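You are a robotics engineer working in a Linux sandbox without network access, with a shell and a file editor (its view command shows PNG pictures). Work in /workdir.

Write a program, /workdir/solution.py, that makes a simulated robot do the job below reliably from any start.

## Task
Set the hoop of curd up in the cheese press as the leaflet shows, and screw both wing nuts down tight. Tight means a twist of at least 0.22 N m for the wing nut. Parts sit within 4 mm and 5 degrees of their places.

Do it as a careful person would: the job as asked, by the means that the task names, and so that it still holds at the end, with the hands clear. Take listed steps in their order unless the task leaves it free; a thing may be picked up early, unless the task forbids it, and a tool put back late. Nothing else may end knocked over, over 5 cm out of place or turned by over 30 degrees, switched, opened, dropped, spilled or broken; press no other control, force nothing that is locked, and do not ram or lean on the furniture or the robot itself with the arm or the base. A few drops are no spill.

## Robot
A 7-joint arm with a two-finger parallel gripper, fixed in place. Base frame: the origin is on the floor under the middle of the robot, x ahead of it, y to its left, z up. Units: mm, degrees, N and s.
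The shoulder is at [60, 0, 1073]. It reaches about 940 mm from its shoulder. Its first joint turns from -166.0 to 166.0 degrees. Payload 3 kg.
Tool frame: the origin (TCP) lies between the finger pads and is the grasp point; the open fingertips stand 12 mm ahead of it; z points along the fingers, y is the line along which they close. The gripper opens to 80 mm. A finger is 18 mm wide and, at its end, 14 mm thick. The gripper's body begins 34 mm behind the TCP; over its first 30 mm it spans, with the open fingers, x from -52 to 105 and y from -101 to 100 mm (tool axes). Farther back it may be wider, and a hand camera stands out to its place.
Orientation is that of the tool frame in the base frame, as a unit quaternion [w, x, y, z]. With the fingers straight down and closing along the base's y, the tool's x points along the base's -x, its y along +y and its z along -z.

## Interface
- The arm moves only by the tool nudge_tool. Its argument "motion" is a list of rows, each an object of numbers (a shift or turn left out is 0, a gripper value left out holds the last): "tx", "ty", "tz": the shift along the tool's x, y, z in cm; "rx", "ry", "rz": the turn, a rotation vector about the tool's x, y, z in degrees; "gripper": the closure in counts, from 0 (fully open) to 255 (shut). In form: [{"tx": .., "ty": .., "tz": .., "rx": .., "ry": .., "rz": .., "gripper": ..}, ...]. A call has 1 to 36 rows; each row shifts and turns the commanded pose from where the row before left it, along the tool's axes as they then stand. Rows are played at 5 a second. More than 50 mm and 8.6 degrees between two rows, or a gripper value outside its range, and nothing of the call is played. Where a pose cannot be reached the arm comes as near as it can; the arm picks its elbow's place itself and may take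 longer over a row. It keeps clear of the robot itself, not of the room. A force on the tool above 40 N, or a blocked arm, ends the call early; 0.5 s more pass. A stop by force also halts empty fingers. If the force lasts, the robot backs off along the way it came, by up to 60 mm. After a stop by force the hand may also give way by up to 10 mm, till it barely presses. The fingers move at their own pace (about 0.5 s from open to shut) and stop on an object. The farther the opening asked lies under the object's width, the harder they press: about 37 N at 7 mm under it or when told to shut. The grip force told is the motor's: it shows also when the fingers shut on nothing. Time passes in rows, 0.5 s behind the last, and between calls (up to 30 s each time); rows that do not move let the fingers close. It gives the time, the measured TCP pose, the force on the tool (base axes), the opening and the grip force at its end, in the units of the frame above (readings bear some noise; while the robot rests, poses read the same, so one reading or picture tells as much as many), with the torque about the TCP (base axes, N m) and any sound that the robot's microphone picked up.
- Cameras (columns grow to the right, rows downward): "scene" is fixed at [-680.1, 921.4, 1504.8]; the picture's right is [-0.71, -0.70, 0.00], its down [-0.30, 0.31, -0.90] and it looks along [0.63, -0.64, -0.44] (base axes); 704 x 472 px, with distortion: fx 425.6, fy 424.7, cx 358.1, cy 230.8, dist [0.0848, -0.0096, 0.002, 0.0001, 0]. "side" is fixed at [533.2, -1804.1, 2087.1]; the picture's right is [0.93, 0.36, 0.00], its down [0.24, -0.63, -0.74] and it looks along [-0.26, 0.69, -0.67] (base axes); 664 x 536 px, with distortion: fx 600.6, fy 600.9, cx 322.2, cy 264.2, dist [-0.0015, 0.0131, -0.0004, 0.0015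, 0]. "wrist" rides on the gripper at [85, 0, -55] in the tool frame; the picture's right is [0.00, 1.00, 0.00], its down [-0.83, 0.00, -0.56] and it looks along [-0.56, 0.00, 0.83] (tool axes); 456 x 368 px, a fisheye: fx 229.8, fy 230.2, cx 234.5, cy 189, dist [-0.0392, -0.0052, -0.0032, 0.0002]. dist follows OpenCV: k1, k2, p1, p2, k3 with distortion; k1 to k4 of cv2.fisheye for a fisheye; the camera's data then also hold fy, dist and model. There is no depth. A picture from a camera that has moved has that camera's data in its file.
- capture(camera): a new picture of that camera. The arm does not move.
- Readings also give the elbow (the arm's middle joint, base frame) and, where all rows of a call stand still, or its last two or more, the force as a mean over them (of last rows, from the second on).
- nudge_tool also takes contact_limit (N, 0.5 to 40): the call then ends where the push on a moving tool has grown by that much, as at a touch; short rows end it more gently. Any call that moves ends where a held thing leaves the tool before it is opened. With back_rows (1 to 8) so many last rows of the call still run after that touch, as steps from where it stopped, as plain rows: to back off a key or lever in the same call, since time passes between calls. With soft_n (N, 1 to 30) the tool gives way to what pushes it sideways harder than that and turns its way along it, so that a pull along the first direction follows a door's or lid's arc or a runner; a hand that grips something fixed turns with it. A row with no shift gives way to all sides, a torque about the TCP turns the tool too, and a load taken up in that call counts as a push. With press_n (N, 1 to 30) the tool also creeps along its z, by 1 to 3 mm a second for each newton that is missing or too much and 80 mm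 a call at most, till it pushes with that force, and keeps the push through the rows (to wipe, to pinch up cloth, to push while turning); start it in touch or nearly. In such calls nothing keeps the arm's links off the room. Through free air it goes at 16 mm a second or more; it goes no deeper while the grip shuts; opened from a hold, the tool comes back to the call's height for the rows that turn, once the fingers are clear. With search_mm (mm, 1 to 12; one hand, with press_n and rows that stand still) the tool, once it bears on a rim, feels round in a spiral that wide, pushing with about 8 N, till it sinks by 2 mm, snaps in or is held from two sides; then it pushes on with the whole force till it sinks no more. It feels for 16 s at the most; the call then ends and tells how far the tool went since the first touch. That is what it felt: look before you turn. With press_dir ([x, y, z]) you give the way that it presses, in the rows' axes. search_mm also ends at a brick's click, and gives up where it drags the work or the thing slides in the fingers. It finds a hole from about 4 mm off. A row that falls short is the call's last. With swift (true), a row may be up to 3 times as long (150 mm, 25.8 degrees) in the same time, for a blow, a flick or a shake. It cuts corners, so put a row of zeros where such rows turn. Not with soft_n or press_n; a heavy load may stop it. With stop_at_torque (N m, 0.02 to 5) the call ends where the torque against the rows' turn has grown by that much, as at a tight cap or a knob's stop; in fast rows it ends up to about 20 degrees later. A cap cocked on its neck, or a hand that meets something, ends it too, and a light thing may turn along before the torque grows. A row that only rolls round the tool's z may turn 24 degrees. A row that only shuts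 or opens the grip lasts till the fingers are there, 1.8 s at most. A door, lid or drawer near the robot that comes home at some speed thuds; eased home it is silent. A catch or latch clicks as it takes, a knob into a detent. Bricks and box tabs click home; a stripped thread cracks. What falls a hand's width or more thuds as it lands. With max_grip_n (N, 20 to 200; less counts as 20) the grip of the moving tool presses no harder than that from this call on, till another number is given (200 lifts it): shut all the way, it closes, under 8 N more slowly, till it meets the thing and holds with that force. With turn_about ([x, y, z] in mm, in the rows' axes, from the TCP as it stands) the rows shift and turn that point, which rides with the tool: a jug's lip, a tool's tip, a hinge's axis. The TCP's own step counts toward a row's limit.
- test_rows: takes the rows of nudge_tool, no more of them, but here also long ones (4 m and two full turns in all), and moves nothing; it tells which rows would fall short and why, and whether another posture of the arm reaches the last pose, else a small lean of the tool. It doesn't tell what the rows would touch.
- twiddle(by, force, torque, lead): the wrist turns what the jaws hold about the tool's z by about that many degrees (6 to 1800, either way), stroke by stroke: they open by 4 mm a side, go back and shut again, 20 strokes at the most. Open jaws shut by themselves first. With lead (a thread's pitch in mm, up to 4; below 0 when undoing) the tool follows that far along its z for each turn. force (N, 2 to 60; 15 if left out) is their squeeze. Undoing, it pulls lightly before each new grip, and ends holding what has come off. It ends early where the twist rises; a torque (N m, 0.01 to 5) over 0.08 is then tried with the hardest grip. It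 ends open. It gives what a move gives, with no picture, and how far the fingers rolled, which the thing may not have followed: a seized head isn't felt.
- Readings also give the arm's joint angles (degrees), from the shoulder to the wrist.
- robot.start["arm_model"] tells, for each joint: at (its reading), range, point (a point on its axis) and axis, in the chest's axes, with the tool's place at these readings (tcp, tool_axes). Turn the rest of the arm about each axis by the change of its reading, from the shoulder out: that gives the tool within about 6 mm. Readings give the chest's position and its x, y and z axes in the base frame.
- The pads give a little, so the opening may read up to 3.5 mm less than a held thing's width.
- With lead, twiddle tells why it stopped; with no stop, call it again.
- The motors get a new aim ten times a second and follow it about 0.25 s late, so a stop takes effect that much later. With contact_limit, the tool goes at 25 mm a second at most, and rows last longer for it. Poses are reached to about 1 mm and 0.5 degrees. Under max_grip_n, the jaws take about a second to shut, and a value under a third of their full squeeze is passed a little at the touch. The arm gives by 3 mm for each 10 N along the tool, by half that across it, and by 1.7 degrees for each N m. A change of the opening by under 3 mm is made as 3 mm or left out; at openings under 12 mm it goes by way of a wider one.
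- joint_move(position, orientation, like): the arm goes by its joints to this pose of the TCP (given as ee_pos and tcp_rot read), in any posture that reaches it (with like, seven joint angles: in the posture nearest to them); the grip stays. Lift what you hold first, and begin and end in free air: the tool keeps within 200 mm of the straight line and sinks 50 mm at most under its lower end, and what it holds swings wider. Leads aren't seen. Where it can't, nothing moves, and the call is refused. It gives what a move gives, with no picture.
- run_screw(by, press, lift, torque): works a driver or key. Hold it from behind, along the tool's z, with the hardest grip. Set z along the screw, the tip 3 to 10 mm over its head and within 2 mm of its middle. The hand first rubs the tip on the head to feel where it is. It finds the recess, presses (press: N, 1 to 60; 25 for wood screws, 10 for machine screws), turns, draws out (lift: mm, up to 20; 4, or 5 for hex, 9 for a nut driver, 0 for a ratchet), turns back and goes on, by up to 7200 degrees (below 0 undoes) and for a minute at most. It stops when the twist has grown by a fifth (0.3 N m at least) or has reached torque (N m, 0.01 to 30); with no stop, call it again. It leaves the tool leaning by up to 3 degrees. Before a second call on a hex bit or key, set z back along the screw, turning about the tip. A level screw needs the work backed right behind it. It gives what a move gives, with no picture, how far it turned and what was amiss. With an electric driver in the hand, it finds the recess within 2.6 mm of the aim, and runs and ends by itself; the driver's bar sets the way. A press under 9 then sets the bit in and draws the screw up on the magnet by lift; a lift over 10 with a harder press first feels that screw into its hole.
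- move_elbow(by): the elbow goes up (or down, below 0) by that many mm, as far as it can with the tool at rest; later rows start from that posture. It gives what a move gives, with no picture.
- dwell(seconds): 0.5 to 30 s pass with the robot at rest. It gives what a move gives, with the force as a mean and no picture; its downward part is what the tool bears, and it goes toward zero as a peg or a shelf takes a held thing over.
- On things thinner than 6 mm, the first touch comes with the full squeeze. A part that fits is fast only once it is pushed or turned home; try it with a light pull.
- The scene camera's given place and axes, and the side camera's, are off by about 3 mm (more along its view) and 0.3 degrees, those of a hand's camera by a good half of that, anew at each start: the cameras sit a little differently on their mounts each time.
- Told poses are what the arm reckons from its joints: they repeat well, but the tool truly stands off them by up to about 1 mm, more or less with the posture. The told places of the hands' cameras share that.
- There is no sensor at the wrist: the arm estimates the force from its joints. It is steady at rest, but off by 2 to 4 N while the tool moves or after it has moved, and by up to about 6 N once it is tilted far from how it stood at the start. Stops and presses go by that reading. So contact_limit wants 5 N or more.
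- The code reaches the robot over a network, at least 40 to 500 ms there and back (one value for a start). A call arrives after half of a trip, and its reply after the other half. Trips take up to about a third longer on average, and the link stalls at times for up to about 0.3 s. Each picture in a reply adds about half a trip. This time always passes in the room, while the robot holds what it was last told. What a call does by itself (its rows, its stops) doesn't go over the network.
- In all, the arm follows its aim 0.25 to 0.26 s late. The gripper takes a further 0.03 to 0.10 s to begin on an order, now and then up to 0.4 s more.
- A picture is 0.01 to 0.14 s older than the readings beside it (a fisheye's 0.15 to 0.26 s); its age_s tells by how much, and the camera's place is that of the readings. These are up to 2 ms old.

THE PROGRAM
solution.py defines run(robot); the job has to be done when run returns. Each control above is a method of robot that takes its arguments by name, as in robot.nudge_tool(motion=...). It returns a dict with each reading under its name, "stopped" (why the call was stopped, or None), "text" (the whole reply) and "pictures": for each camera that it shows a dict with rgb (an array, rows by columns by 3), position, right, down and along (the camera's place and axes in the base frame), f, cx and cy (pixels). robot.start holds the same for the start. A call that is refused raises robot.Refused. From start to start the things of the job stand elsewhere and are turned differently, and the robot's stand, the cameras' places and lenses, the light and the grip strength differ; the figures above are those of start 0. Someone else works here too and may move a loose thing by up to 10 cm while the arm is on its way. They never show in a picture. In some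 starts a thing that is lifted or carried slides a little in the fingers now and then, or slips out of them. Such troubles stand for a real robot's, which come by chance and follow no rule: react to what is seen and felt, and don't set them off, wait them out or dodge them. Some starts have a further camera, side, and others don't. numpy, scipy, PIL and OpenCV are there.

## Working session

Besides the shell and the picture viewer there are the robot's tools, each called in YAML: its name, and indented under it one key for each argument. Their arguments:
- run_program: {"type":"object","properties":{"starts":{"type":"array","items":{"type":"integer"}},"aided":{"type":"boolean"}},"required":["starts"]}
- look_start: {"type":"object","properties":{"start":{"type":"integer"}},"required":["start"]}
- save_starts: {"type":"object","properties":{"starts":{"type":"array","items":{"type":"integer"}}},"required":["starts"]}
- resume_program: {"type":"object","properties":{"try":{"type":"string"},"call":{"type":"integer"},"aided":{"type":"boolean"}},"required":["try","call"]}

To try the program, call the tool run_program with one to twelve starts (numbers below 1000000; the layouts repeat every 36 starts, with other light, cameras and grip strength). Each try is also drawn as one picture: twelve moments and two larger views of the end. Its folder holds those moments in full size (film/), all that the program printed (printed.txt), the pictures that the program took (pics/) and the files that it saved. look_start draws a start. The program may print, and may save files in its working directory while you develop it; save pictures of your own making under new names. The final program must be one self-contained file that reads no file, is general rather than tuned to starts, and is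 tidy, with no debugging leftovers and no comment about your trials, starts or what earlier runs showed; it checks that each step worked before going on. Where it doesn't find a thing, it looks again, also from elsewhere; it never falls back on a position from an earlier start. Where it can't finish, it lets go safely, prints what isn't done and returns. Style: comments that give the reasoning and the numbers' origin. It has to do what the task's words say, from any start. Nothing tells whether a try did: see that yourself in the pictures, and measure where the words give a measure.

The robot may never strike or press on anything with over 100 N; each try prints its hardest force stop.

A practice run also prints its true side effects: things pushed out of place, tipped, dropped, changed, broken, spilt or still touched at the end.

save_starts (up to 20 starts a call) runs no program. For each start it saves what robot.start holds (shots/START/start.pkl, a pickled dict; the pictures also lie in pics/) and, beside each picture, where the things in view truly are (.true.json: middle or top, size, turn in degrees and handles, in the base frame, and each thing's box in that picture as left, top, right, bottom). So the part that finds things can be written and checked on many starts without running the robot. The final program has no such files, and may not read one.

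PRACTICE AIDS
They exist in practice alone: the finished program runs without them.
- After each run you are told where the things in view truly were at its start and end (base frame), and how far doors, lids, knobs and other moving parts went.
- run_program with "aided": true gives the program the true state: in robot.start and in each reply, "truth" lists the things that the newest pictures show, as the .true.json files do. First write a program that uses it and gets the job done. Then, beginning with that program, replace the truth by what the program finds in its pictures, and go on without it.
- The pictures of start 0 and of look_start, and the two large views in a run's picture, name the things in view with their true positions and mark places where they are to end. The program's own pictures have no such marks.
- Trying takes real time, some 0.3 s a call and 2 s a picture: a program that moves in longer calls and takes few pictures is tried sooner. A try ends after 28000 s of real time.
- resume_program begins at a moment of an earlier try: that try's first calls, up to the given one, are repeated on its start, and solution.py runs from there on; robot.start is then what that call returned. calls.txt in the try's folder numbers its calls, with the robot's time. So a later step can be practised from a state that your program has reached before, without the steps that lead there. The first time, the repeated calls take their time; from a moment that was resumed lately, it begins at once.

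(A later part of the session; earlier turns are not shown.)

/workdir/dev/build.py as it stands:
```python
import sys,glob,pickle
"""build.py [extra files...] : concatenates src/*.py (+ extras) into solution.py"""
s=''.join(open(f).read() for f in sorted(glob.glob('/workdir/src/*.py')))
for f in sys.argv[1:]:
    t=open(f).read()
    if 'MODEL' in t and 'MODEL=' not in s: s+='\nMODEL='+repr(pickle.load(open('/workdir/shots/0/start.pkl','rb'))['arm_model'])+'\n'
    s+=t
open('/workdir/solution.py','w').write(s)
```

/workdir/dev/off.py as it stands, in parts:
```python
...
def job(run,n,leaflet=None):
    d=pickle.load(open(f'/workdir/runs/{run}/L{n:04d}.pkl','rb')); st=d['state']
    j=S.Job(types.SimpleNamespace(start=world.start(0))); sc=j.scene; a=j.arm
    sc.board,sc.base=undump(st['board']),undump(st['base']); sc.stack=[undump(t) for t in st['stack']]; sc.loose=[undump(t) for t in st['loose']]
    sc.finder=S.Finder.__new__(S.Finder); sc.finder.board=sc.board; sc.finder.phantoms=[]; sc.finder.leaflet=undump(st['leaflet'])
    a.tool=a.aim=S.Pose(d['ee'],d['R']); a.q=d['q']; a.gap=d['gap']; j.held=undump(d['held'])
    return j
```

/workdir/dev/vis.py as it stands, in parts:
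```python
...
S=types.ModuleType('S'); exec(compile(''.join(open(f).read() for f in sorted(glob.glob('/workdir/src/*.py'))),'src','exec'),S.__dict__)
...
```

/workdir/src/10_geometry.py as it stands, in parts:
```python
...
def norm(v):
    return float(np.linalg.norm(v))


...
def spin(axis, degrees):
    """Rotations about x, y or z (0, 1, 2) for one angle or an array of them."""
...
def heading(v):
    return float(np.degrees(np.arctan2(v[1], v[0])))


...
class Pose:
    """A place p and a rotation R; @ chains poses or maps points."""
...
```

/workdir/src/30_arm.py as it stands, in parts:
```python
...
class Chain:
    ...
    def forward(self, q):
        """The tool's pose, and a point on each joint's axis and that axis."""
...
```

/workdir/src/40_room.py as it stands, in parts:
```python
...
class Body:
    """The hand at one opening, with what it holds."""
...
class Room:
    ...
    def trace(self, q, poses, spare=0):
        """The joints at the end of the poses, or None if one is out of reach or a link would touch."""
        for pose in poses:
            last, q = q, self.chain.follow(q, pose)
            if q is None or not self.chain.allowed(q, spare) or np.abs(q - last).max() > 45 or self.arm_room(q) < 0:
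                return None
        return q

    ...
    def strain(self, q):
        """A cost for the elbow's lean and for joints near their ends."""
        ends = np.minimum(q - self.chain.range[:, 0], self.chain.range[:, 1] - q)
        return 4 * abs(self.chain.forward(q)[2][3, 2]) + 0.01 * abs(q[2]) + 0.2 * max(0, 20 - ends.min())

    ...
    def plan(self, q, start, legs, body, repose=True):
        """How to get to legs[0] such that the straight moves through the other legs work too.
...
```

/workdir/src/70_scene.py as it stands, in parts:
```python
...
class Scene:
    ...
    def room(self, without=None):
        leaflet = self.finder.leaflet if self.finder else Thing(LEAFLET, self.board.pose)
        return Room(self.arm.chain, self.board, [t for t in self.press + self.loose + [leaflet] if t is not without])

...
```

```bash
cd /workdir; cat src/70_scene.py; cat dev/fake.py
```

```text
# ---------------------------------------------------------------- what is where

# Places to look from, in the board's axes: x, y, height and turn of the tool. The first three cover the
# top; their turns and the jaws' openings differ, which lets the camera's error on its seat be told apart.
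LOOKOUTS = [(-190, -85, 270, 30, 50), (20, -85, 270, 0, 80), (265, -85, 270, -30, 25),
            (300, -30, 200, -70, 80), (-260, -30, 240, 60, 80), (130, -140, 270, 25, 80), (-90, -140, 270, -25, 80),
            (230, 40, 290, 50, 80), (-190, 40, 290, -50, 80)]
PARTS = [HOOP, CUP, PAN, BAR, FOLLOWER, BLOCK, SPRING, COLLAR, NUT]     # large ones first: they hide the others
RIDERS = (SPRING, COLLAR, NUT)


class Scene:
    """Looks, and keeps track of the press, of what sits in it and of the loose parts."""

    def __init__(self, robot, arm):
        self.robot, self.arm, self.mount = robot, arm, Pose()
        self.board = self.finder = self.base = None
        self.stack, self.loose = [], []

    @property
    def press(self):
        return [self.base] + self.stack

    def room(self, without=None):
        leaflet = self.finder.leaflet if self.finder else Thing(LEAFLET, self.board.pose)
        return Room(self.arm.chain, self.board, [t for t in self.press + self.loose + [leaflet] if t is not without])

    def look(self):
        self.arm.rest()     # the picture is up to a quarter of a second old
        return View(self.robot.capture(camera="wrist")["pictures"]["wrist"], self.arm.tool, self.arm.gap, self.mount)

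    def look_from(self, lookouts):
        views = []
        for x, y, z, yaw, gap in lookouts:
            pose = self.board.pose @ Pose((x, y, z), spin(2, 90 + yaw) @ DOWN)
            plan = self.room().plan(self.arm.q, self.arm.aim, [pose], Body(self.arm.gap))
            if plan:
                self.arm.travel(plan[0])
                self.arm.jaws(gap)
                views.append(self.look())
        return views

    def overview(self):
        near_right = (self.board.pose.inv() @ self.arm.tool.p)[0] > 20
        return self.look_from(LOOKOUTS[2::-1] if near_right else LOOKOUTS[:3])

    def begin(self):
        """Find the board and the press, correct the camera's seat, and find the parts."""
        arm = self.arm
        views = [View(p, arm.tool if name == "wrist" else None, arm.gap) for name, p in self.robot.start["pictures"].items()]
        pose = guess_board(views)
        for degrees in (70, -140, -70):
            if pose is None:
                arm.play(arm.roll(degrees, 15))
                views.append(self.look())
                pose = guess_board(views)
        if pose is None:
            raise Trouble("the parts board isn't in sight")
        # Until the press is seen, the hand keeps higher than its rods and clear of the board's middle.
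        self.board, self.base = Thing(BOARD, pose), Thing(BASE, pose)
        views = self.overview()
        self.board.pose = guess_board(views) or pose
        board = Mover([self.board], 1)
        board.move(slide(views, board, grid(steps(16, 2), steps(16, 2), [0], [0], [0], steps(2, 1)), [])[0])
        mount = Mover([Thing(FINGER, Pose())], (1.5, 1.5, 2, 0.2, 0.2, 0.2), centre=np.zeros(3))
        level_spread = (5, 5, 0.15, 0.02, 0.02, 1)
        fit(views, [Mover([self.board], level_spread)], [], (6, 4, 2), mount)
        self.mount, self.finder = mount.things[0].pose, Finder(self.board, views)
        for more in [[]] + [[lookout] for lookout in LOOKOUTS[3:]]:
            views += self.look_from(more)
            found = self.finder.search(BASE, 1, views, [])
            if found and found[0][0] > 0.35:
                break
        else:
            raise Trouble("the press isn't in sight")
        self.base = found[0][1]
        self.take_stock(views)
        fit(views, [Mover([self.board], level_spread), Mover([self.base], level_spread)], self.loose, (2, 1.5), mount)
        self.mount = mount.things[0].pose

    def take_stock(self, views, kinds=PARTS):
        """Search the pictures for the parts that are unaccounted for."""
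        for kind in kinds:
            missing = sum(step[0] is kind for step in STEPS) - sum(t.kind is kind for t in self.stack + self.loose)
            if missing > 0:
                self.loose += [thing for _, thing in self.finder.search(kind, missing, views, self.press + self.loose)]

    def survey(self):
        """Look over the whole top anew, as after a slip."""
        views = self.overview()
        self.sight_press(views[len(views) // 2:][:1])
        self.loose = [t for t in self.loose if t.pose.p[2] > self.base.pose.p[2] + DECK - 2 and t.tilt < 45]   # askew in the press
        self.take_stock(views)
        return views

    def wanted(self, kind):
        """The loose parts of a kind; if none is known, look for them from one place after another."""
        views = []
        for lookout in [None] + LOOKOUTS[3:]:
            if not any(t.kind is kind for t in self.loose):
                views += self.look_from([lookout]) if lookout else self.survey()
                self.take_stock(views, [kind])
        return [t for t in self.loose if t.kind is kind]

    def inspect(self, thing):
        """Look at a loose part closely from both its ends and from the robot's side; returns it as relocate does."""
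        x, y, _ = self.board.pose.inv() @ thing.middle
        along = (heading(self.board.pose.R.T @ thing.pose.axis) + 90) % 180 if thing.tilt > 45 else 90
        views = []
        for yaw in (along, along - 90, along - 180):
            dx, dy, _ = spin(2, yaw) @ -Y       # toward the camera
            for back, z in ((40, 90), (0, 100), (0, 170), (-40, 170), (0, 270)):
                more = self.look_from([(x + back * dx, y + back * dy, z, yaw, OPEN)])
                views += more
                if more:
                    break
        return self.relocate(thing, views or [self.look()])

    def relocate(self, thing, views):
        """Check a loose part in close pictures, and its neighbours: any of them may have been moved.

        Returns the part at its present place, or None if it is gone."""
        finder, others = self.finder, [t for t in self.press + self.loose if t is not thing]
        self.loose.remove(thing)
        same = Thing(thing.kind, thing.pose)
        finder.refine(views, same, others, (5, 3, 1.5))
        found = [(finder.judge(views, same, others), same)]
        if found[0][0] < SURE + 0.1:
            found += [(score - 0.03, t) for score, t in finder.search(thing.kind, 1, views, others, thing.middle)]
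        score, thing = max(found, key=lambda f: f[0])
        if score < 0.33:
            finder.phantoms.append(same)
            return None
        thing.pose = nearest(thing, same.pose)
        if thing.kind is BLOCK:
            finder.find_socket(views, thing, others)
        for old in self.loose:
            if norm(old.middle - thing.middle) < 220 and any(v.shows(old.middle[None], self.press)[0] for v in views):
                others = [t for t in self.press + self.loose + [thing] if t is not old]
                new = Thing(old.kind, old.pose)
                finder.refine(views, new, others)
                if finder.judge(views, new, others) < LIKELY:
                    for score, new in finder.search(old.kind, 1, views, others, old.middle):
                        old.pose = new.pose if score > SURE else old.pose
        self.loose.append(thing)
        return thing

    def move_press(self, pose):
        step = pose @ self.base.pose.inv()
        self.base.pose = pose
        for thing in self.stack:
            thing.pose = step @ thing.pose

    def sight_press(self, views, others=()):
        """Fit the base and its rods to the pictures, and move along what sits in it. True if they bear it out.

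        Its height and tilt are a little free too: they take up the arm's own error in this posture."""
        before = Pose(level(self.base.pose.p) + Z * self.board.pose.p[2], spin(2, heading(self.base.pose.R[:, 0])))
        others = list(others) + self.loose + self.stack
        for anew in (False, True):
            self.move_press(before)
            for _, found in self.finder.search(BASE, 1, views, others[:len(others) - len(self.stack)], before.p) if anew else ():
                self.move_press(found.pose @ Pose(R=spin(2, 180 * (found.pose.R[:, 0] @ before.R[:, 0] < 0))))
            base = Thing(BASE, self.base.pose)
            base.pose += slide(views, Mover([base], 1), grid(steps(4, 0.4), steps(4, 0.4), [0], [0], [0], [0]), others)[0][:3]
            fit(views, [Mover([base], (1.5, 1.5, 0.4, 0.05, 0.05, 0.6), centre=base.pose @ (0, 0, 100))], others, (2.5, 1.5))
            self.move_press(base.pose)
            if agreement(views, base, others)[0] > 0.3:
                return True
        self.move_press(before)
        return False

    def follow_press(self, view, rod):
        """Find out whether the press has turned on the mat about the rod in the hand, and enter that."""
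        mover = Mover([Thing(BASE, self.base.pose)], 1, centre=rod)
        move, score = slide([view], mover, grid(steps(3, 1), steps(3, 1), [0], [0], [0], steps(20, 0.25)), self.stack)
        if score > 0.35 and move[5] < -1:
            mover.move(move)
            self.move_press(mover.things[0].pose)

    def sight_held(self, view, held):
        """The held part as the picture shows it, in the base's axes, and its score.

        One picture hardly tells how far off a part is, but between the pads it can only slide downward,
        and pivot about the closing line if it hangs off to one side. The bar is long enough to tell by itself."""
        tool = view.tool
        down = tool.R.T @ -Z
        axes = tool.R @ spin(1, np.degrees(np.arctan2(down[0], down[2])))
        spread, pivots = (0.2, 0.5, 0.8, 0.3, 0.3, 0.3), [0]
        if held.kind in (PAN, CUP, HOOP):
            spread = (0.2, 0.8, 0.8, 2.5, 1.0, 0.5)
        elif held.kind is BAR:
            spread, pivots = (1.5, 1.0, 1.5, 0.3, 3, 1.0), steps(14, 1)
        moves = grid([0], [0], steps(14, 0.5) + 8, [0], pivots, [0]) @ np.kron(np.eye(2), axes.T)
        best = (0.0, None)
        for searching in (False, True):
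            thing = Thing(held.kind, tool @ held.pose)
            mover = Mover([thing], 1, centre=tool @ (PAD * Z))
            for _ in range(2 * searching):
                mover.move(slide([view], mover, moves, [])[0])
            fit([view], [Mover([thing], spread, axes, tool @ (PAD * Z))], [], (4, 2, 1.5))
            best = max(best, (self.finder.judge([view], thing, []) - 0.05 * searching + 1e-6, thing), key=lambda b: b[0])
        return best[1], best[0]

    def sight_rod(self, view, bar):
        """The camera sees the near rod's end in the bar's hole. Returns the hole's place, and the way to the rod."""
        def near(poses):
            return min(poses, key=lambda pose: norm(pose.p - view.eye.p))

        hole = Thing(HOLE, near(bar @ Pose(X * x) for x in (-ROD_X, ROD_X)))
        told = near(self.base.pose @ Pose((x, 0, ROD_TOP)) for x in (-ROD_X, ROD_X))
        rod = Thing(ROD_END, told)
        rod.pose += slide([view], Mover([rod], 1), grid(*[steps(3.5, 0.25)] * 2, *[[0]] * 4), [hole])[0][:3]
        fit([view], [Mover([rod], (1, 1, 0, 0, 0, 0))], [hole], (2, 1.5))
        seen = agreement([view], rod, [hole])[0] > 0.25
        return hole.pose.p, level((rod.pose if seen else told).p - hole.pose.p)

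    def sight_seated(self, views, thing):
        """Fit a part that stands in the press. Its score.

        What is on a rod rides up or down with the bar. One picture confuses that with a shift toward the
        camera, so the part is then held to the rod's axis."""
        others = [t for t in self.press if t is not thing]
        spread = (1.0, 1.0, 0.4, 0.5, 0.5, 0)
        if thing.kind is BAR:
            spread = (0.5, 0.5, 1, 0.5, 2.5, 0.3)
        elif thing.kind in RIDERS:
            free = 0.3 if len(views) == 1 else 2.0
            spread, aside = (free, free, 1.5, 1.5, 1.5, 5), steps(2 * free, 1)
            x, _, z = self.base.pose.inv() @ thing.pose.p
            tries = [Thing(thing.kind, self.base.pose @ Pose((np.sign(x) * ROD_X, 0, z), spin(2, a)))
                     for a in range(0, 180 if thing.kind is NUT else 1, 10)]
            slid = [slide(views, Mover([t], 1), grid(aside, aside, steps(9, 0.5), [0], [0], [0]), others) for t in tries]
            best = int(np.argmax([score for _, score in slid]))
            thing.pose = tries[best].pose + slid[best][0][:3]
        fit(views, [Mover([thing], spread, self.base.pose.R, thing.pose.p)], others, (4, 2, 1.5))
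        return self.finder.judge(views, thing, others)
# kinematic stand-in with the truth as vision: tests the planning on a layout.  fake.py N [N...]
from vis import *
class Fake:
    class Refused(Exception): pass
    def __init__(s,n):
        s.start=world.start(n); a=S.Arm(s); s.chain=a.chain; s.T=a.tool; s.q=a.q; s.gap=80; s.t=0; s.tq=0
    def rep(s,stop=None):
        x,y,z,w=S.Rotation.from_matrix(s.T.R).as_quat()
        return {'ee_pos':s.T.p,'tcp_rot':[w,x,y,z],'joint angles':s.q,'finger_gap':s.gap,'wrist_force':[0,0,0],'ft_torque':[0,0,s.tq],'stopped':stop,'text':'','time_s':round(s.t,1),'grasp_force':0}
    def nudge_tool(s,motion,**k):
        assert 0<len(motion)<=36
        for r in motion:
            p=np.array([r.get(c,0)*10 for c in('tx','ty','tz')]);v=np.array([r.get(c,0) for c in('rx','ry','rz')]); assert S.norm(p)<=50 and (S.norm(v)<=8.6 or S.norm(v[:2])<1e-6),(p,v)
            s.T=s.T@S.Pose(p,S.from_rotvec(v)); q=s.chain.follow(s.q,s.T); assert q is not None,('unreachable',s.q); s.q=q; s.t+=.2
            if 'gripper' in r: s.gap=80*(1-r['gripper']/255) if r['gripper']<255 else s.width(); s.t+=.4
            s.tq=0
            if k.get('contact_limit') and (s.T@(0,0,12))[2]<740.5: return s.rep('contact')
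            if k.get('stop_at_torque') and abs(v[2])<3: s.tq=.7; return s.rep('torque')
        s.t+=.7
        return s.rep()
    def joint_move(s,position,orientation,like):
        s.q=np.array(like); s.T=s.chain.forward(s.q)[0]; s.t+=4; s.log.append('JM'); return s.rep()
    def dwell(s,seconds): s.t+=seconds; return s.rep()
LX={2:-31,11:-42,20:7,21:86,27:-67,28:15,33:-24,0:-47,31:-84,6:18,24:-38,3:-44,10:-22,32:-16}
def test(n):
    r=Fake(n%36); job=S.Job(r); sc=job.scene; b,P=world.layout(S,n); r.log=[]; rng=np.random.default_rng(n)
    for t in P:
        if t.kind is S.NUT and t.tilt>50:
            m=t.middle; R=t.pose.R@S.turn(S.Z,-15); t.pose=S.Pose(m-R@t.kind.middle,R)
    def begin():
        sc.board=b; sc.base=[t for t in P if t.kind is S.BASE][0]; sc.finder=S.Finder.__new__(S.Finder); sc.finder.board=b; sc.finder.leaflet=S.Thing(S.LEAFLET,b.pose@S.Pose(S.X*LX.get(n%36,-30)))
        assert len(sc.overview())==3; sc.loose=[t for t in P if t is not sc.base]
        for t in sc.loose:
            if t.tilt<1 or t.tilt>50: t.pose=sc.finder.lay(t.kind,t.pose.R if t.tilt>50 or t.kind in(S.NUT,S.BAR) else np.eye(3),t.middle).pose
        if n>=36:
            for t in sc.loose:
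                m=t.middle; t.pose=S.Pose(m+np.r_[rng.normal(0,1,2),rng.normal(0,.3)],S.spin(2,rng.normal(0,1.5)))@S.Pose(-m)@t.pose
            t=sc.loose[rng.integers(len(sc.loose))]
            for _ in range(30 if n>=72 and t.kind is not S.COLLAR else 0):
                new=sc.finder.lay(t.kind,t.pose.R if t.tilt>50 else S.swing(t.pose.axis,S.Z)@t.pose.R,t.middle+S.spin(2,rng.uniform(0,360))@S.X*rng.uniform(40,100)); pts=new.pose@t.kind.skin
                if sc.finder.on_table(pts).all() and np.ptp(sc.finder.ground(pts))<1 and sc.room(t).tree.query(pts[pts[:,2]>pts[:,2].min()+3])[0].min()>10:
                    t.pose=new.pose; r.log.append(f'(moved {t.kind.name} {np.round(b.pose.inv()@t.middle)[:2]})'); break
    sc.begin=begin; sc.look=lambda:types.SimpleNamespace(tool=job.arm.tool,hand=[]); sc.relocate=lambda t,v:(r.log.append(f'INSP{len(v)}') if len(v)>1 else 0,t)[1]; sc.sight_press=lambda *a:True
    sc.sight_held=lambda v,h:(S.Thing(h.kind,v.tool@h.pose),1); sc.sight_seated=lambda v,t:1; sc.follow_press=lambda *a:None; sc.sight_rod=lambda v,b:(b.p,np.zeros(3))
    def fail():
        r.log.append('SURVEY'); sc.overview()
        if r.log.count('SURVEY')>2: raise SystemError
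        return []
    sc.survey=fail; last=[0]; d0=job.decide
    def decide(*a):
        t0=time.time(); c=d0(*a)
        if not c: r.log.append('NOGRIP'); return c
        g=c[1][0]; last[0]=g.width; lean=S.angle(c[1][3].axis,-S.Z); dt=time.time()-t0
        tag=f"{c[0].kind.name.split()[-1][:4]}{'' if c[0].tilt<45 else '_L'}{'' if c[2].in_press else '>MAT'}:{lean:.0f}/{S.angle(g.tool.axis,-S.Z):.0f}"+(f'[{dt:.0f}s]' if dt>2.5 else '')
        if (lean>13 or dt>2.5 or not c[2].in_press) and tag not in r.log[-1:]: r.log.append(tag)
        return c
    job.decide=decide; r.width=lambda:last[0] if not any(t.kind is S.NUT and S.norm(t.pose.p-r.T.p)<30 for t in sc.stack) else 19
    t0=time.time(); res='ok'
    try: job.work(); job.stand_clear()
    except SystemError: res='FAILED'
    except AssertionError as e: import traceback; res=f"ASSERT {e} {len(sc.stack)} {[f.name for f in traceback.extract_tb(e.__traceback__)]}"
    print(n,res,f'sim{r.t:.0f} cpu{time.time()-t0:.0f}',' '.join(r.log),flush=True)
for n in sys.argv[1:]: test(int(n))
```

```bash
cd /workdir; grep -n -B6 -A6 "no change of posture" runs/031_start128/log.txt | cut -c1-260 | head -90; cat dev/log.py
```

```text
209-[ 473  776.3] rest T[0.06, 0.44, 0.59] 
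210-[ 475  778.3] rest T[0.16, 0.43, 0.74] 
211-[ 477  779.5] follow_press T0.74 press base tilt0.0 at[556.9 380.3 861.6] 
212-[ 479  782.7] tighten 470.449451538428 
213-[ 486  790.1] sight_press True press base tilt0.0 at[557.8 379.  862. ] 
214-[ 486  790.1] sight_seated score 0.71 wing nut tilt1.1 at[499.7 437.7 971.7] in press [ 82.3   0.1 208. ] 
215:[ 488  793.0] grip_nut TROUBLE no change of posture: it found no way there; nothing moved
216:[ 488  793.0] tighten TROUBLE no change of posture: it found no way there; nothing moved
217-[ 501  812.1] sight_press True press base tilt0.0 at[558.2 379.4 861.7] 
218-[ 501  812.1] survey 
219-      
220-[ 508  822.5] sight_press True press base tilt0.0 at[557.6 379.2 862.1] 
221-[ 508  822.5] sight_seated score 0.68 wing nut tilt0.6 at[499.4 437.8 972.2] in press [ 82.4   0.2 208.5] 
222:[ 510  825.5] grip_nut TROUBLE no change of posture: it found no way there; nothing moved
223:[ 510  825.5] tighten TROUBLE no change of posture: it found no way there; nothing moved
224-[ 523  843.2] sight_press True press base tilt0.0 at[557.3 379.  861.8] 
225-[ 523  843.2] survey 
226-      
227-[ 530  853.2] sight_press True press base tilt0.0 at[557.7 379.4 862. ] 
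228-[ 530  853.2] sight_seated score 0.61 wing nut tilt1.1 at[499.4 437.7 972.1] in press [ 82.3   0.6 208.5] 
229:[ 532  856.3] grip_nut TROUBLE no change of posture: it found no way there; nothing moved
230:[ 532  856.3] tighten TROUBLE no change of posture: it found no way there; nothing moved
231-[ 545  874.3] sight_press True press base tilt0.0 at[558.2 379.7 861.8] 
232-[ 545  874.3] survey 
233-      
234-[ 552  884.3] sight_press True press base tilt0.0 at[557.7 379.3 861.9] 
235-[ 552  884.3] sight_seated score 0.68 wing nut tilt0.7 at[499.4 438.  972.1] in press [ 82.5   0.3 208.6] 
236-[ 557  892.3] grip_nut F[1.7 0.  0.3] gap 22.4 q[100.  34. -62. 107.  35.  60. 106.] 


# ---- DEV LOGGING (not part of the solution)
import pickle, time, traceback, sys
_NAMES={'press base':'BASE','drip pan':'PAN','drain cup':'CUP','cheese hoop':'HOOP','follower disc':'FOLLOWER','pusher block':'BLOCK','cross bar':'BAR','press spring':'SPRING','brass collar':'COLLAR','wing nut':'NUT'}
_L={'f':None,'n':0,'t':0,'truth':None,'looks':0,'job':None}
np.set_printoptions(precision=1,suppress=True,linewidth=200)
def _log(*a):
    if _L['f'] is None: _L['f']=open('log.txt','w')
    print(f"[{_L['n']:4d} {_L['t']:6.1f}]",*a,file=_L['f'],flush=True)
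def _dump(t): return None if t is None else (t.kind.name,t.pose.p.copy(),t.pose.R.copy())
def _state(sc): return dict(board=_dump(sc.board),base=_dump(sc.base),stack=[_dump(t) for t in sc.stack],loose=[_dump(t) for t in sc.loose],mount=(sc.mount.p.copy(),sc.mount.R.copy()),leaflet=_dump(sc.finder and sc.finder.leaflet))
def _err(t):
    if t is None: return 'None'
    c=[x for x in _L['truth'] or [] if globals().get(_NAMES.get(x['name'],'')) is t.kind]
    s=f"{t.kind.name} tilt{t.tilt:.1f}"
    if not c: return s+f' at{t.middle}'
    ref=t.middle if t.kind is not BASE else t.pose@(0,0,110)
    x=min(c,key=lambda x:norm(np.array(x['centre'])-ref)); d=ref-np.array(x['centre'])
    s+=f"/{x['tilt']} err{d}"
    if t.kind in(BASE,BAR,NUT) and t.tilt<45: s+=f" dyaw{(heading(t.pose.R[:,0])-x['yaw']+90)%180-90:.1f}"
    return s
class _Spy:
    def __init__(s,r): s.r=r; s.start=r.start; s.Refused=r.Refused
    def __getattr__(s,k):
        f=getattr(s.r,k)
        def g(**a):
            _L['n']+=1; rep=f(**a); _L['t']=rep.get('time_s',_L['t'])
            if k=='capture':
                _L['truth']=rep.get('truth'); _L['pic']=rep['pictures']
            elif rep.get('stopped') or 'search_mm' in a or k in('joint_move','move_elbow','twiddle'):
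                _log('  ',k,{x:y for x,y in a.items() if x not in('motion','position','orientation','like','press_dir')},'STOP',str(rep.get('stopped'))[:150],'F',rep['wrist_force'],'T',rep['ft_torque'],'gap',rep['finger_gap'],'q',np.round(rep['joint angles']))
            return rep
        return g
def _wrap(cls,name,show,before=None):
    f=getattr(cls,name)
    def g(self,*a,**k):
        t0=time.process_time()
        if before: before(self,a)
        try: r=f(self,*a,**k)
        except Trouble as e: _log(name,'TROUBLE',e); raise
        dt=time.process_time()-t0
        try: s=show(self,a,r)
        except Exception: s='logerr '+traceback.format_exc()
        if s is not None: _log(name,s,f'cpu{dt:.1f}' if dt>1.5 else '')
        return r
    setattr(cls,name,g)
def _look(sc,a,v):
    job=_L['job']; pic={k:x for k,x in v.lens.items() if k!='rgb'}
    pickle.dump(dict(lens=pic,png=cv2.imencode('.png',np.ascontiguousarray(v.lens['rgb']))[1],ee=v.tool.p,R=v.tool.R,gap=v.gap,truth=_L['truth'],state=_state(sc),held=_dump(job.held),q=sc.arm.q,caller=sys._getframe(2).f_code.co_name),open(f"L{_L['n']:04d}.pkl",'wb'))
_wrap(Scene,'look',_look)
_wrap(Scene,'begin',lambda s,a,r:f"mount {np.r_[s.mount.p,rotvec(s.mount.R)*10]} base {_err(s.base)} leaflet {(s.board.pose.inv()@s.finder.leaflet.pose.p)[0]:.0f}\n     "+'\n     '.join(_err(t) for t in s.loose))
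_wrap(Scene,'survey',lambda s,a,r:'\n     '+'\n     '.join(_err(t) for t in s.loose))
_wrap(Scene,'relocate',lambda s,a,r:_err(r)+('' if r is None else f' moved {norm(r.middle-a[0].middle):.1f}'))
_wrap(Scene,'sight_press',lambda s,a,r:f'{r} {_err(s.base)}')
_wrap(Scene,'sight_held',lambda s,a,r:f'score {r[1]:.2f} {_err(r[0])} slid {a[1].pose.gap_to(a[0].tool.inv()@r[0].pose)}')
_wrap(Scene,'sight_seated',lambda s,a,r:f'score {r:.2f} {_err(a[1])} in press {s.base.pose.inv()@a[1].pose.p}')
_wrap(Job,'decide',lambda s,a,r:'None' if not r else f"{r[0].kind.name} tilt{r[0].tilt:.0f} at{(s.scene.board.pose.inv()@r[0].middle)} lean{angle(r[1][3].axis,-Z):.0f} pitch{angle(r[1][0].tool.axis,-Z):.0f} cost{r[1][0].cost:.1f} gap{r[1][1]:.0f} press={r[2].in_press} steps{len(r[3])}")
_wrap(Job,'pick',lambda s,a,r:f'gap {s.arm.gap} F{s.arm.force}')
_wrap(Job,'check_grip',lambda s,a,r:None,lambda s,a:_log('gap',s.arm.gap,'tool z',s.arm.tool.p[2]) if a and s.held.kind is NUT else None)
_wrap(Job,'shove',lambda s,a,r:f'to {s.scene.board.pose.inv()@a[0].middle}')
_wrap(Job,'lower',lambda s,a,r:f'{r} off {a[0].gap_to(s.arm.tool)} F{s.arm.force} gap {s.arm.gap} q{np.round(s.arm.q)}')
_wrap(Scene,'sight_rod',lambda s,a,r:f'{s.base.pose.R.T@r[1]} yaw {(twist(a[1].R@s.base.pose.R.T)+90)%180-90:.2f} tilt {angle(a[1].axis,Z):.1f} z {a[1].p[2]-s.base.pose.p[2]:.1f}')
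_wrap(Scene,'follow_press',lambda s,a,r:f'T{s.arm.torque[2]} {_err(s.base)}')
_wrap(Job,'thread_bar',lambda s,a,r:f'{r}')
_wrap(Job,'centre_bar',lambda s,a,r:f'{a[0]:.0f} {a[1]} F{s.arm.force}')
_wrap(Job,'wind',lambda s,a,r:f'{a} -> {r} T{s.arm.torque.tolist()} F{s.arm.force} gap {s.arm.gap} q7 {s.arm.q[6]}')
_wrap(Job,'start_thread',lambda s,a,r:f'T{s.arm.torque.tolist()} F{s.arm.force} q7 {s.arm.q[6]} held {s.held.pose.p}')
_wrap(Job,'grip_nut',lambda s,a,r:f'F{s.arm.force} gap {s.arm.gap} q{np.round(s.arm.q)}')
_wrap(Job,'sits_right',lambda s,a,r:None if r else 'False')
_wrap(Job,'tighten',lambda s,a,r:f'{r}')
_wrap(Job,'put_in',lambda s,a,r:f'==== done {a[0][0].name}',lambda s,a:pickle.dump(dict(_state(s.scene),white=s.scene.finder.white,aim=(s.arm.aim.p,s.arm.aim.R)),open(f"S{_L['n']:04d}.pkl",'wb')))
_wrap(Arm,'rest',lambda s,a,r:f'T{s.torque.tolist()}' if sys._getframe(2).f_code.co_name=='tighten' else None)
_init=Job.__init__
def _i(s,r): _L['job']=s; _init(s,r)
Job.__init__=_i
_run=run
def run(robot):
    try: _run(_Spy(robot))
    except Exception: _log(traceback.format_exc()); print(traceback.format_exc()[-120:])
    _log('END cpu',time.process_time())
```

```bash
cd /workdir; for r in 031_start128 031_start119 031_start129 031_start141; do echo == $r; grep -n -i "joint_move" runs/$r/calls.txt | cut -c1-330; done; sed -n 480,490p runs/031_start128/calls.txt | cut -c1-300; cat dev/off.py
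```

```text
== 031_start128
198:198 273.1 s joint_move
222:222 309.8 s joint_move
== 031_start119
284:284 467.3 s joint_move
353:353 577.8 s joint_move
370:370 611.5 s joint_move
666:666 1232.2 s joint_move
736:736 1387.4 s joint_move
778:778 1494.5 s joint_move
851:851 1655.8 s joint_move
872:872 1701.1 s joint_move
== 031_start129
222:222 306.9 s joint_move
244:244 348.4 s joint_move
420:420 639.2 s joint_move
438:438 669.6 s joint_move
467:467 718.1 s joint_move
474:474 733.1 s joint_move
== 031_start141
141:141 242.0 s joint_move
287:287 492.7 s joint_move
560:560 1073.6 s joint_move
480 784.4 s nudge_tool
481 785.3 s nudge_tool
482 786.4 s dwell
483 786.6 s capture
484 788.9 s nudge_tool
485 790.1 s dwell
486 790.2 s capture
487 793.0 s nudge_tool
488 795.2 s nudge_tool
489 799.3 s nudge_tool
490 800.3 s nudge_tool
# offline Job at a logged look: job(run, call)
from vis import *
def job(run,n,leaflet=None):
    d=pickle.load(open(f'/workdir/runs/{run}/L{n:04d}.pkl','rb')); st=d['state']
    j=S.Job(types.SimpleNamespace(start=world.start(0))); sc=j.scene; a=j.arm
    sc.board,sc.base=undump(st['board']),undump(st['base']); sc.stack=[undump(t) for t in st['stack']]; sc.loose=[undump(t) for t in st['loose']]
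    sc.finder=S.Finder.__new__(S.Finder); sc.finder.board=sc.board; sc.finder.phantoms=[]; sc.finder.leaflet=undump(st['leaflet'])
    a.tool=a.aim=S.Pose(d['ee'],d['R']); a.q=d['q']; a.gap=d['gap']; j.held=undump(d['held'])
    return j
```

```bash
cd /workdir; for r in 031_start119 031_start129 031_start141; do echo == $r; grep -B4 -A1 "no change of posture" runs/$r/log.txt | cut -c1-220 | head -12; done; grep -h joint_move runs/031*/log.txt | cut -c1-200 | head -60
```

```text
== 031_start119
[ 868 1686.9] sight_press True press base tilt0.0 at[591.7 412.5 861.6] 
[ 868 1686.9] survey 
     wing nut tilt131.4 at[781.4 404.6 748.2] cpu4.4
[ 868 1686.9] decide None 
[ 870 1693.6] pick TROUBLE no change of posture: it found no way there; nothing moved
[ 870 1693.6] put_in TROUBLE no change of posture: it found no way there; nothing moved
[ 873 1701.1]    joint_move {} STOP None F [0.5, 0.8, 0.6] T [0.1, 0.08, -0.37] gap 49.9 q [ 34. -10.  14. 134.   3.  56. -28.]
== 031_start129
[ 428  646.8] decide wing nut tilt93 at[-165.   -47.     9.7] lean32 pitch125 cost111.5 gap63 press=False steps1 
[ 438  669.6]    joint_move {} STOP None F [0.8, 0.3, 1.1] T [-0.13, 0.03, 0.05] gap 79.6 q [ 118.  -46.  -55.  147.  -39.   69. -188.]
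[ 442  672.8] relocate wing nut tilt88.5 at[304.8 432.5 762. ] moved 1.7 
[ 442  672.8] decide wing nut tilt89 at[-164.9  -48.7   10.3] lean26 pitch115 cost114.5 gap63 press=False steps3 
[ 445  677.4] pick TROUBLE no change of posture: it found no way there; nothing moved
[ 445  677.4] put_in TROUBLE no change of posture: it found no way there; nothing moved
[ 458  695.6] sight_press True press base tilt0.0 at[483.2 380.  861.5] 
== 031_start141
[ 497  944.5] follow_press T0.7 press base tilt0.0 at[589.3 342.8 862.1] 
[ 499  948.6] tighten 432.1332855860363 
[ 506  958.0] sight_press True press base tilt0.0 at[589.9 343.4 862.1] 
[ 506  958.0] sight_seated score 0.50 wing nut tilt0.2 at[533.  403.  972.5] in press [ 82.3  -0.4 208.7] 
[ 508  961.3] grip_nut TROUBLE no change of posture: it found no way there; nothing moved
[ 508  961.3] tighten TROUBLE no change of posture: it found no way there; nothing moved
[ 521  980.9] sight_press True press base tilt0.0 at[592.2 342.4 861.8] 
[  79  149.1]    joint_move {} STOP None F [-0.3, -0.7, 1.0] T [0.08, 0.01, 0.03] gap 12.4 q [  42.    0.  -25.  122.    0.   57. -160.]
[ 212  360.6]    joint_move {} STOP None F [-1.4, -0.2, 0.5] T [-0.04, 0.04, -0.16] gap 34.3 q [  -2.    0.   19.  122.   -0.   57. -118.]
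[  83  125.1]    joint_move {} STOP None F [2.2, 0.0, -1.3] T [0.0, 0.26, -0.01] gap 13.3 q [ -5. -20.  20. 143.   8.  56.  55.]
[ 145  233.5]    joint_move {} STOP None F [0.2, -0.9, 1.3] T [0.06, -0.05, 0.08] gap 25.1 q [  7. -24.  15. 146.   7.  56.   2.]
[ 247  385.8]    joint_move {} STOP None F [0.7, 0.5, -0.7] T [-0.12, 0.02, 0.05] gap 28.1 q [-95.  43. 123. 144. -38.  68.   8.]
[ 284  467.3]    joint_move {} STOP None F [0.5, -0.5, 1.0] T [0.21, -0.09, -0.2] gap 34.8 q [ 50. -10.  -1. 134.  -0.  56. -40.]
[ 353  577.8]    joint_move {} STOP None F [2.2, 0.4, 1.3] T [0.08, 0.15, -0.11] gap 33.0 q [-66.  43. 100. 124. -45.  72.   3.]
[ 370  611.5]    joint_move {} STOP None F [1.3, 0.0, 0.2] T [0.13, 0.1, -0.33] gap 29.0 q [ 45. -10.   4. 134.   1.  56.   4.]
[ 666 1232.2]    joint_move {} STOP None F [0.1, -0.2, 0.5] T [0.15, -0.2, -0.16] gap 80.1 q [ -67.   38.   99.  124.  -40.   69. -175.]
[ 736 1387.4]    joint_move {} STOP None F [0.9, 0.5, 1.3] T [0.01, 0.09, -0.35] gap 80.1 q [ 53. -10.  -3. 134.  -1.  56.  66.]
[ 778 1494.5]    joint_move {} STOP None F [1.3, 1.0, 1.2] T [0.0, 0.05, -0.2] gap 80.1 q [  48.  -10.   -6.  134.   -1.   56. -183.]
[ 851 1655.8]    joint_move {} STOP None F [0.1, 0.1, 0.9] T [0.1, -0.28, -0.23] gap 49.7 q [ -59.   58.  105.  126.  -56.   82. -176.]
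[ 873 1701.1]    joint_move {} STOP None F [0.5, 0.8, 0.6] T [0.1, 0.08, -0.37] gap 49.9 q [ 34. -10.  14. 134.   3.  56. -28.]
[ 198  273.1]    joint_move {} STOP None F [1.6, 0.4, 0.6] T [0.11, 0.41, -0.13] gap 34.4 q [ 126.   38. -111.  134.   38.   67.  -68.]
[ 222  309.8]    joint_move {} STOP None F [1.0, -0.3, 1.1] T [0.11, 0.28, 0.14] gap 27.2 q [ 17. -11.   3. 135.   0.  56. -41.]
[ 222  306.9]    joint_move {} STOP None F [2.0, 0.6, -0.5] T [-0.09, 0.32, -0.06] gap 25.0 q [-102.   36.  129.  145.  -30.   63.   66.]
[ 244  348.4]    joint_move {} STOP None F [1.3, 1.2, -0.7] T [-0.13, 0.14, -0.03] gap 27.6 q [ 14. -23.   9. 146.   4.  56. -23.]
[ 420  639.2]    joint_move {} STOP None F [1.6, 0.9, 0.0] T [-0.07, 0.08, 0.03] gap 50.0 q [ 47. -28. -10. 151.  -6.  57.  -4.]
[ 438  669.6]    joint_move {} STOP None F [0.8, 0.3, 1.1] T [-0.13, 0.03, 0.05] gap 79.6 q [ 118.  -46.  -55.  147.  -39.   69. -188.]
[ 468  718.1]    joint_move {} STOP None F [1.8, -0.1, 0.0] T [-0.01, 0.01, -0.03] gap 80.0 q [ -57.   52.  122.  146.  -44.   73. -185.]
[ 475  733.1]    joint_move {} STOP None F [1.4, 0.8, -0.4] T [-0.2, -0.01, -0.14] gap 63.0 q [ 54. -26.   4. 150.   2.  56. -41.]
[ 513  978.0]    joint_move {} STOP None F [-0.5, -0.6, 1.2] T [0.04, 0.02, 0.19] gap 79.7 q [ 32. -22. -11. 146.  -4.  56.  63.]
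[ 543 1047.3]    joint_move {} STOP None F [-1.0, 0.6, 0.2] T [0.1, 0.0, 0.01] gap 79.7 q [ 102.   37. -105.  129.   39.   68.  110.]
[ 601 1194.8]    joint_move {} STOP None F [0.6, 0.9, -0.1] T [-0.12, 0.24, -0.17] gap 25.0 q [  1.  -8.   4. 132.   1.  56.  30.]
[ 651 1315.5]    joint_move {} STOP None F [-0.6, 1.0, -0.3] T [-0.28, 0.29, -0.11] gap 79.9 q [ -97.   38.  115.  137.  -37.   66. -187.]
[ 722 1486.3]    joint_move {} STOP None F [0.7, 1.1, 0.0] T [-0.1, 0.3, 0.22] gap 79.9 q [ 81. -38. -45. 149. -29.  63.  94.]
[ 740 1531.2]    joint_move {} STOP None F [-1.3, 1.3, -0.4] T [-0.04, 0.24, -0.11] gap 24.7 q [-102.   35.  122.  141.  -32.   64. -182.]
[ 794 1649.6]    joint_move {} STOP None F [-0.5, 1.7, -0.3] T [-0.2, 0.24, -0.05] gap 49.9 q [-101.   35.  120.  139.  -34.   64. -184.]
[ 820 1703.5]    joint_move {} STOP None F [0.0, 1.3, 0.1] T [0.01, 0.36, -0.07] gap 49.4 q [ 101.   39. -105.  129.   41.   68.  110.]
[ 958 2035.2]    joint_move {} STOP None F [0.0, 1.8, -0.1] T [-0.11, 0.37, 0.11] gap 79.7 q [ -1.  -8.   6. 132.   1.  56.  33.]
[  78  112.7]    joint_move {} STOP None F [-0.4, -0.5, -2.1] T [-0.06, -0.05, 0.07] gap 12.8 q [ -6. -21.  36. 141.  15.  57.  35.]
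[  98  172.2]    joint_move {} STOP None F [-0.8, -0.2, 0.5] T [0.04, -0.06, -0.23] gap 13.2 q [  34.    0.  -17.  122.    0.   57. -159.]
[ 156  270.7]    joint_move {} STOP None F [-0.7, -2.4, 0.4] T [0.39, 0.16, -0.14] gap 47.0 q [  21.   -2.   -2.  125.    0.   57. -117.]
[  92  164.3]    joint_move {} STOP None F [-0.4, 0.5, -1.1] T [-0.02, -0.13, 0.12] gap 23.3 q [ 48.  -1. -16. 118.  -0.  63. -14.]
[ 109  193.4]    joint_move {} STOP None F [0.8, -0.1, 0.0] T [-0.1, 0.07, 0.1] gap 34.3 q [ -5.   9.  26. 113.  -4.  60.  38.]
[ 141  242.0]    joint_move {} STOP None F [-2.4, 1.2, -0.9] T [-0.38, -0.14, -0.28] gap 60.9 q [ 43. -19.   1. 143.   0.  56.  80.]
[ 287  492.7]    joint_move {} STOP None F [-1.6, 2.8, -1.4] T [-0.47, -0.04, -0.19] gap 33.6 q [ 18.  -7.  -4. 131.  -1.  56.  60.]
[ 561 1073.6]    joint_move {} STOP None F [-0.4, 2.4, -1.6] T [-0.39, 0.04, -0.14] gap 40.2 q [ -71.   63.  108.  130.  -59.   86. -183.]
```

```bash
cd /workdir; python3 dev/build.py >/dev/null; cd dev; cat > t20.py <<'E'
from off import *
np.set_printoptions(precision=0,suppress=True,linewidth=200)
for run,n in (('031_start128',486),('031_start141',506)):
    j=job(run,n); a=j.arm; room=j.scene.room()
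    nut=min(j.scene.stack[-2:],key=lambda t:S.norm(t.pose.p-a.tool.p))
    print(run,'now',a.q,room.strain(a.q))
    for ang in (0,180):
        tool=S.Pose(nut.pose.p,S.spin(2,S.heading(nut.pose.R[:,0])-30+ang))@S.HUB_GRIP
        for rep in (False,True):
            p=room.plan(a.q,a.aim,[tool+S.Z*45,tool],S.Body(a.gap),rep)
            if not p: print(ang,rep,None); continue
            print(ang,rep,len(p[0]),'end',p[1],round(room.strain(p[1]),1))
            if len(p[0])>1: print('    from',room.trace(a.q,p[0][0]),'to',p[0][1], a.chain.forward(p[0][1])[0].p, p[0][0][-1].p)
E
python3 t20.py
```

```text
031_start128 now [ 34.  16.  12. 106.  -4.  59.  95.] 0.39354208047503725
0 False None
0 True 3 end [107.  48. -76. 106.  50.  69.  98.] 4.2
    from [ 33. -19.  12. 143.   5.  56.  89.] to [ 153.   47. -116.  140.   44.   72.   94.] [ 363.  304. 1044.] [ 363.  303. 1044.]
180 False 1 end [ 20.  20.  27. 109. -11.  54. -44.] 0.9
180 True 1 end [ 20.  20.  27. 109. -11.  54. -44.] 0.9
031_start141 now [ 28.  16.  13. 106.  -4.  59.  95.] 0.37480411575253797
0 False None
0 True 3 end [104.  54. -80. 105.  56.  73.  98.] 4.6
    from [ 26. -19.  12. 143.   5.  56.  87.] to [ 142.   53. -114.  139.   49.   76.   91.] [ 396.  269. 1044.] [ 397.  268. 1044.]
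180 False 1 end [ 15.  20.  28. 109. -11.  54. -41.] 0.9
180 True 1 end [ 15.  20.  28. 109. -11.  54. -41.] 0.9
```

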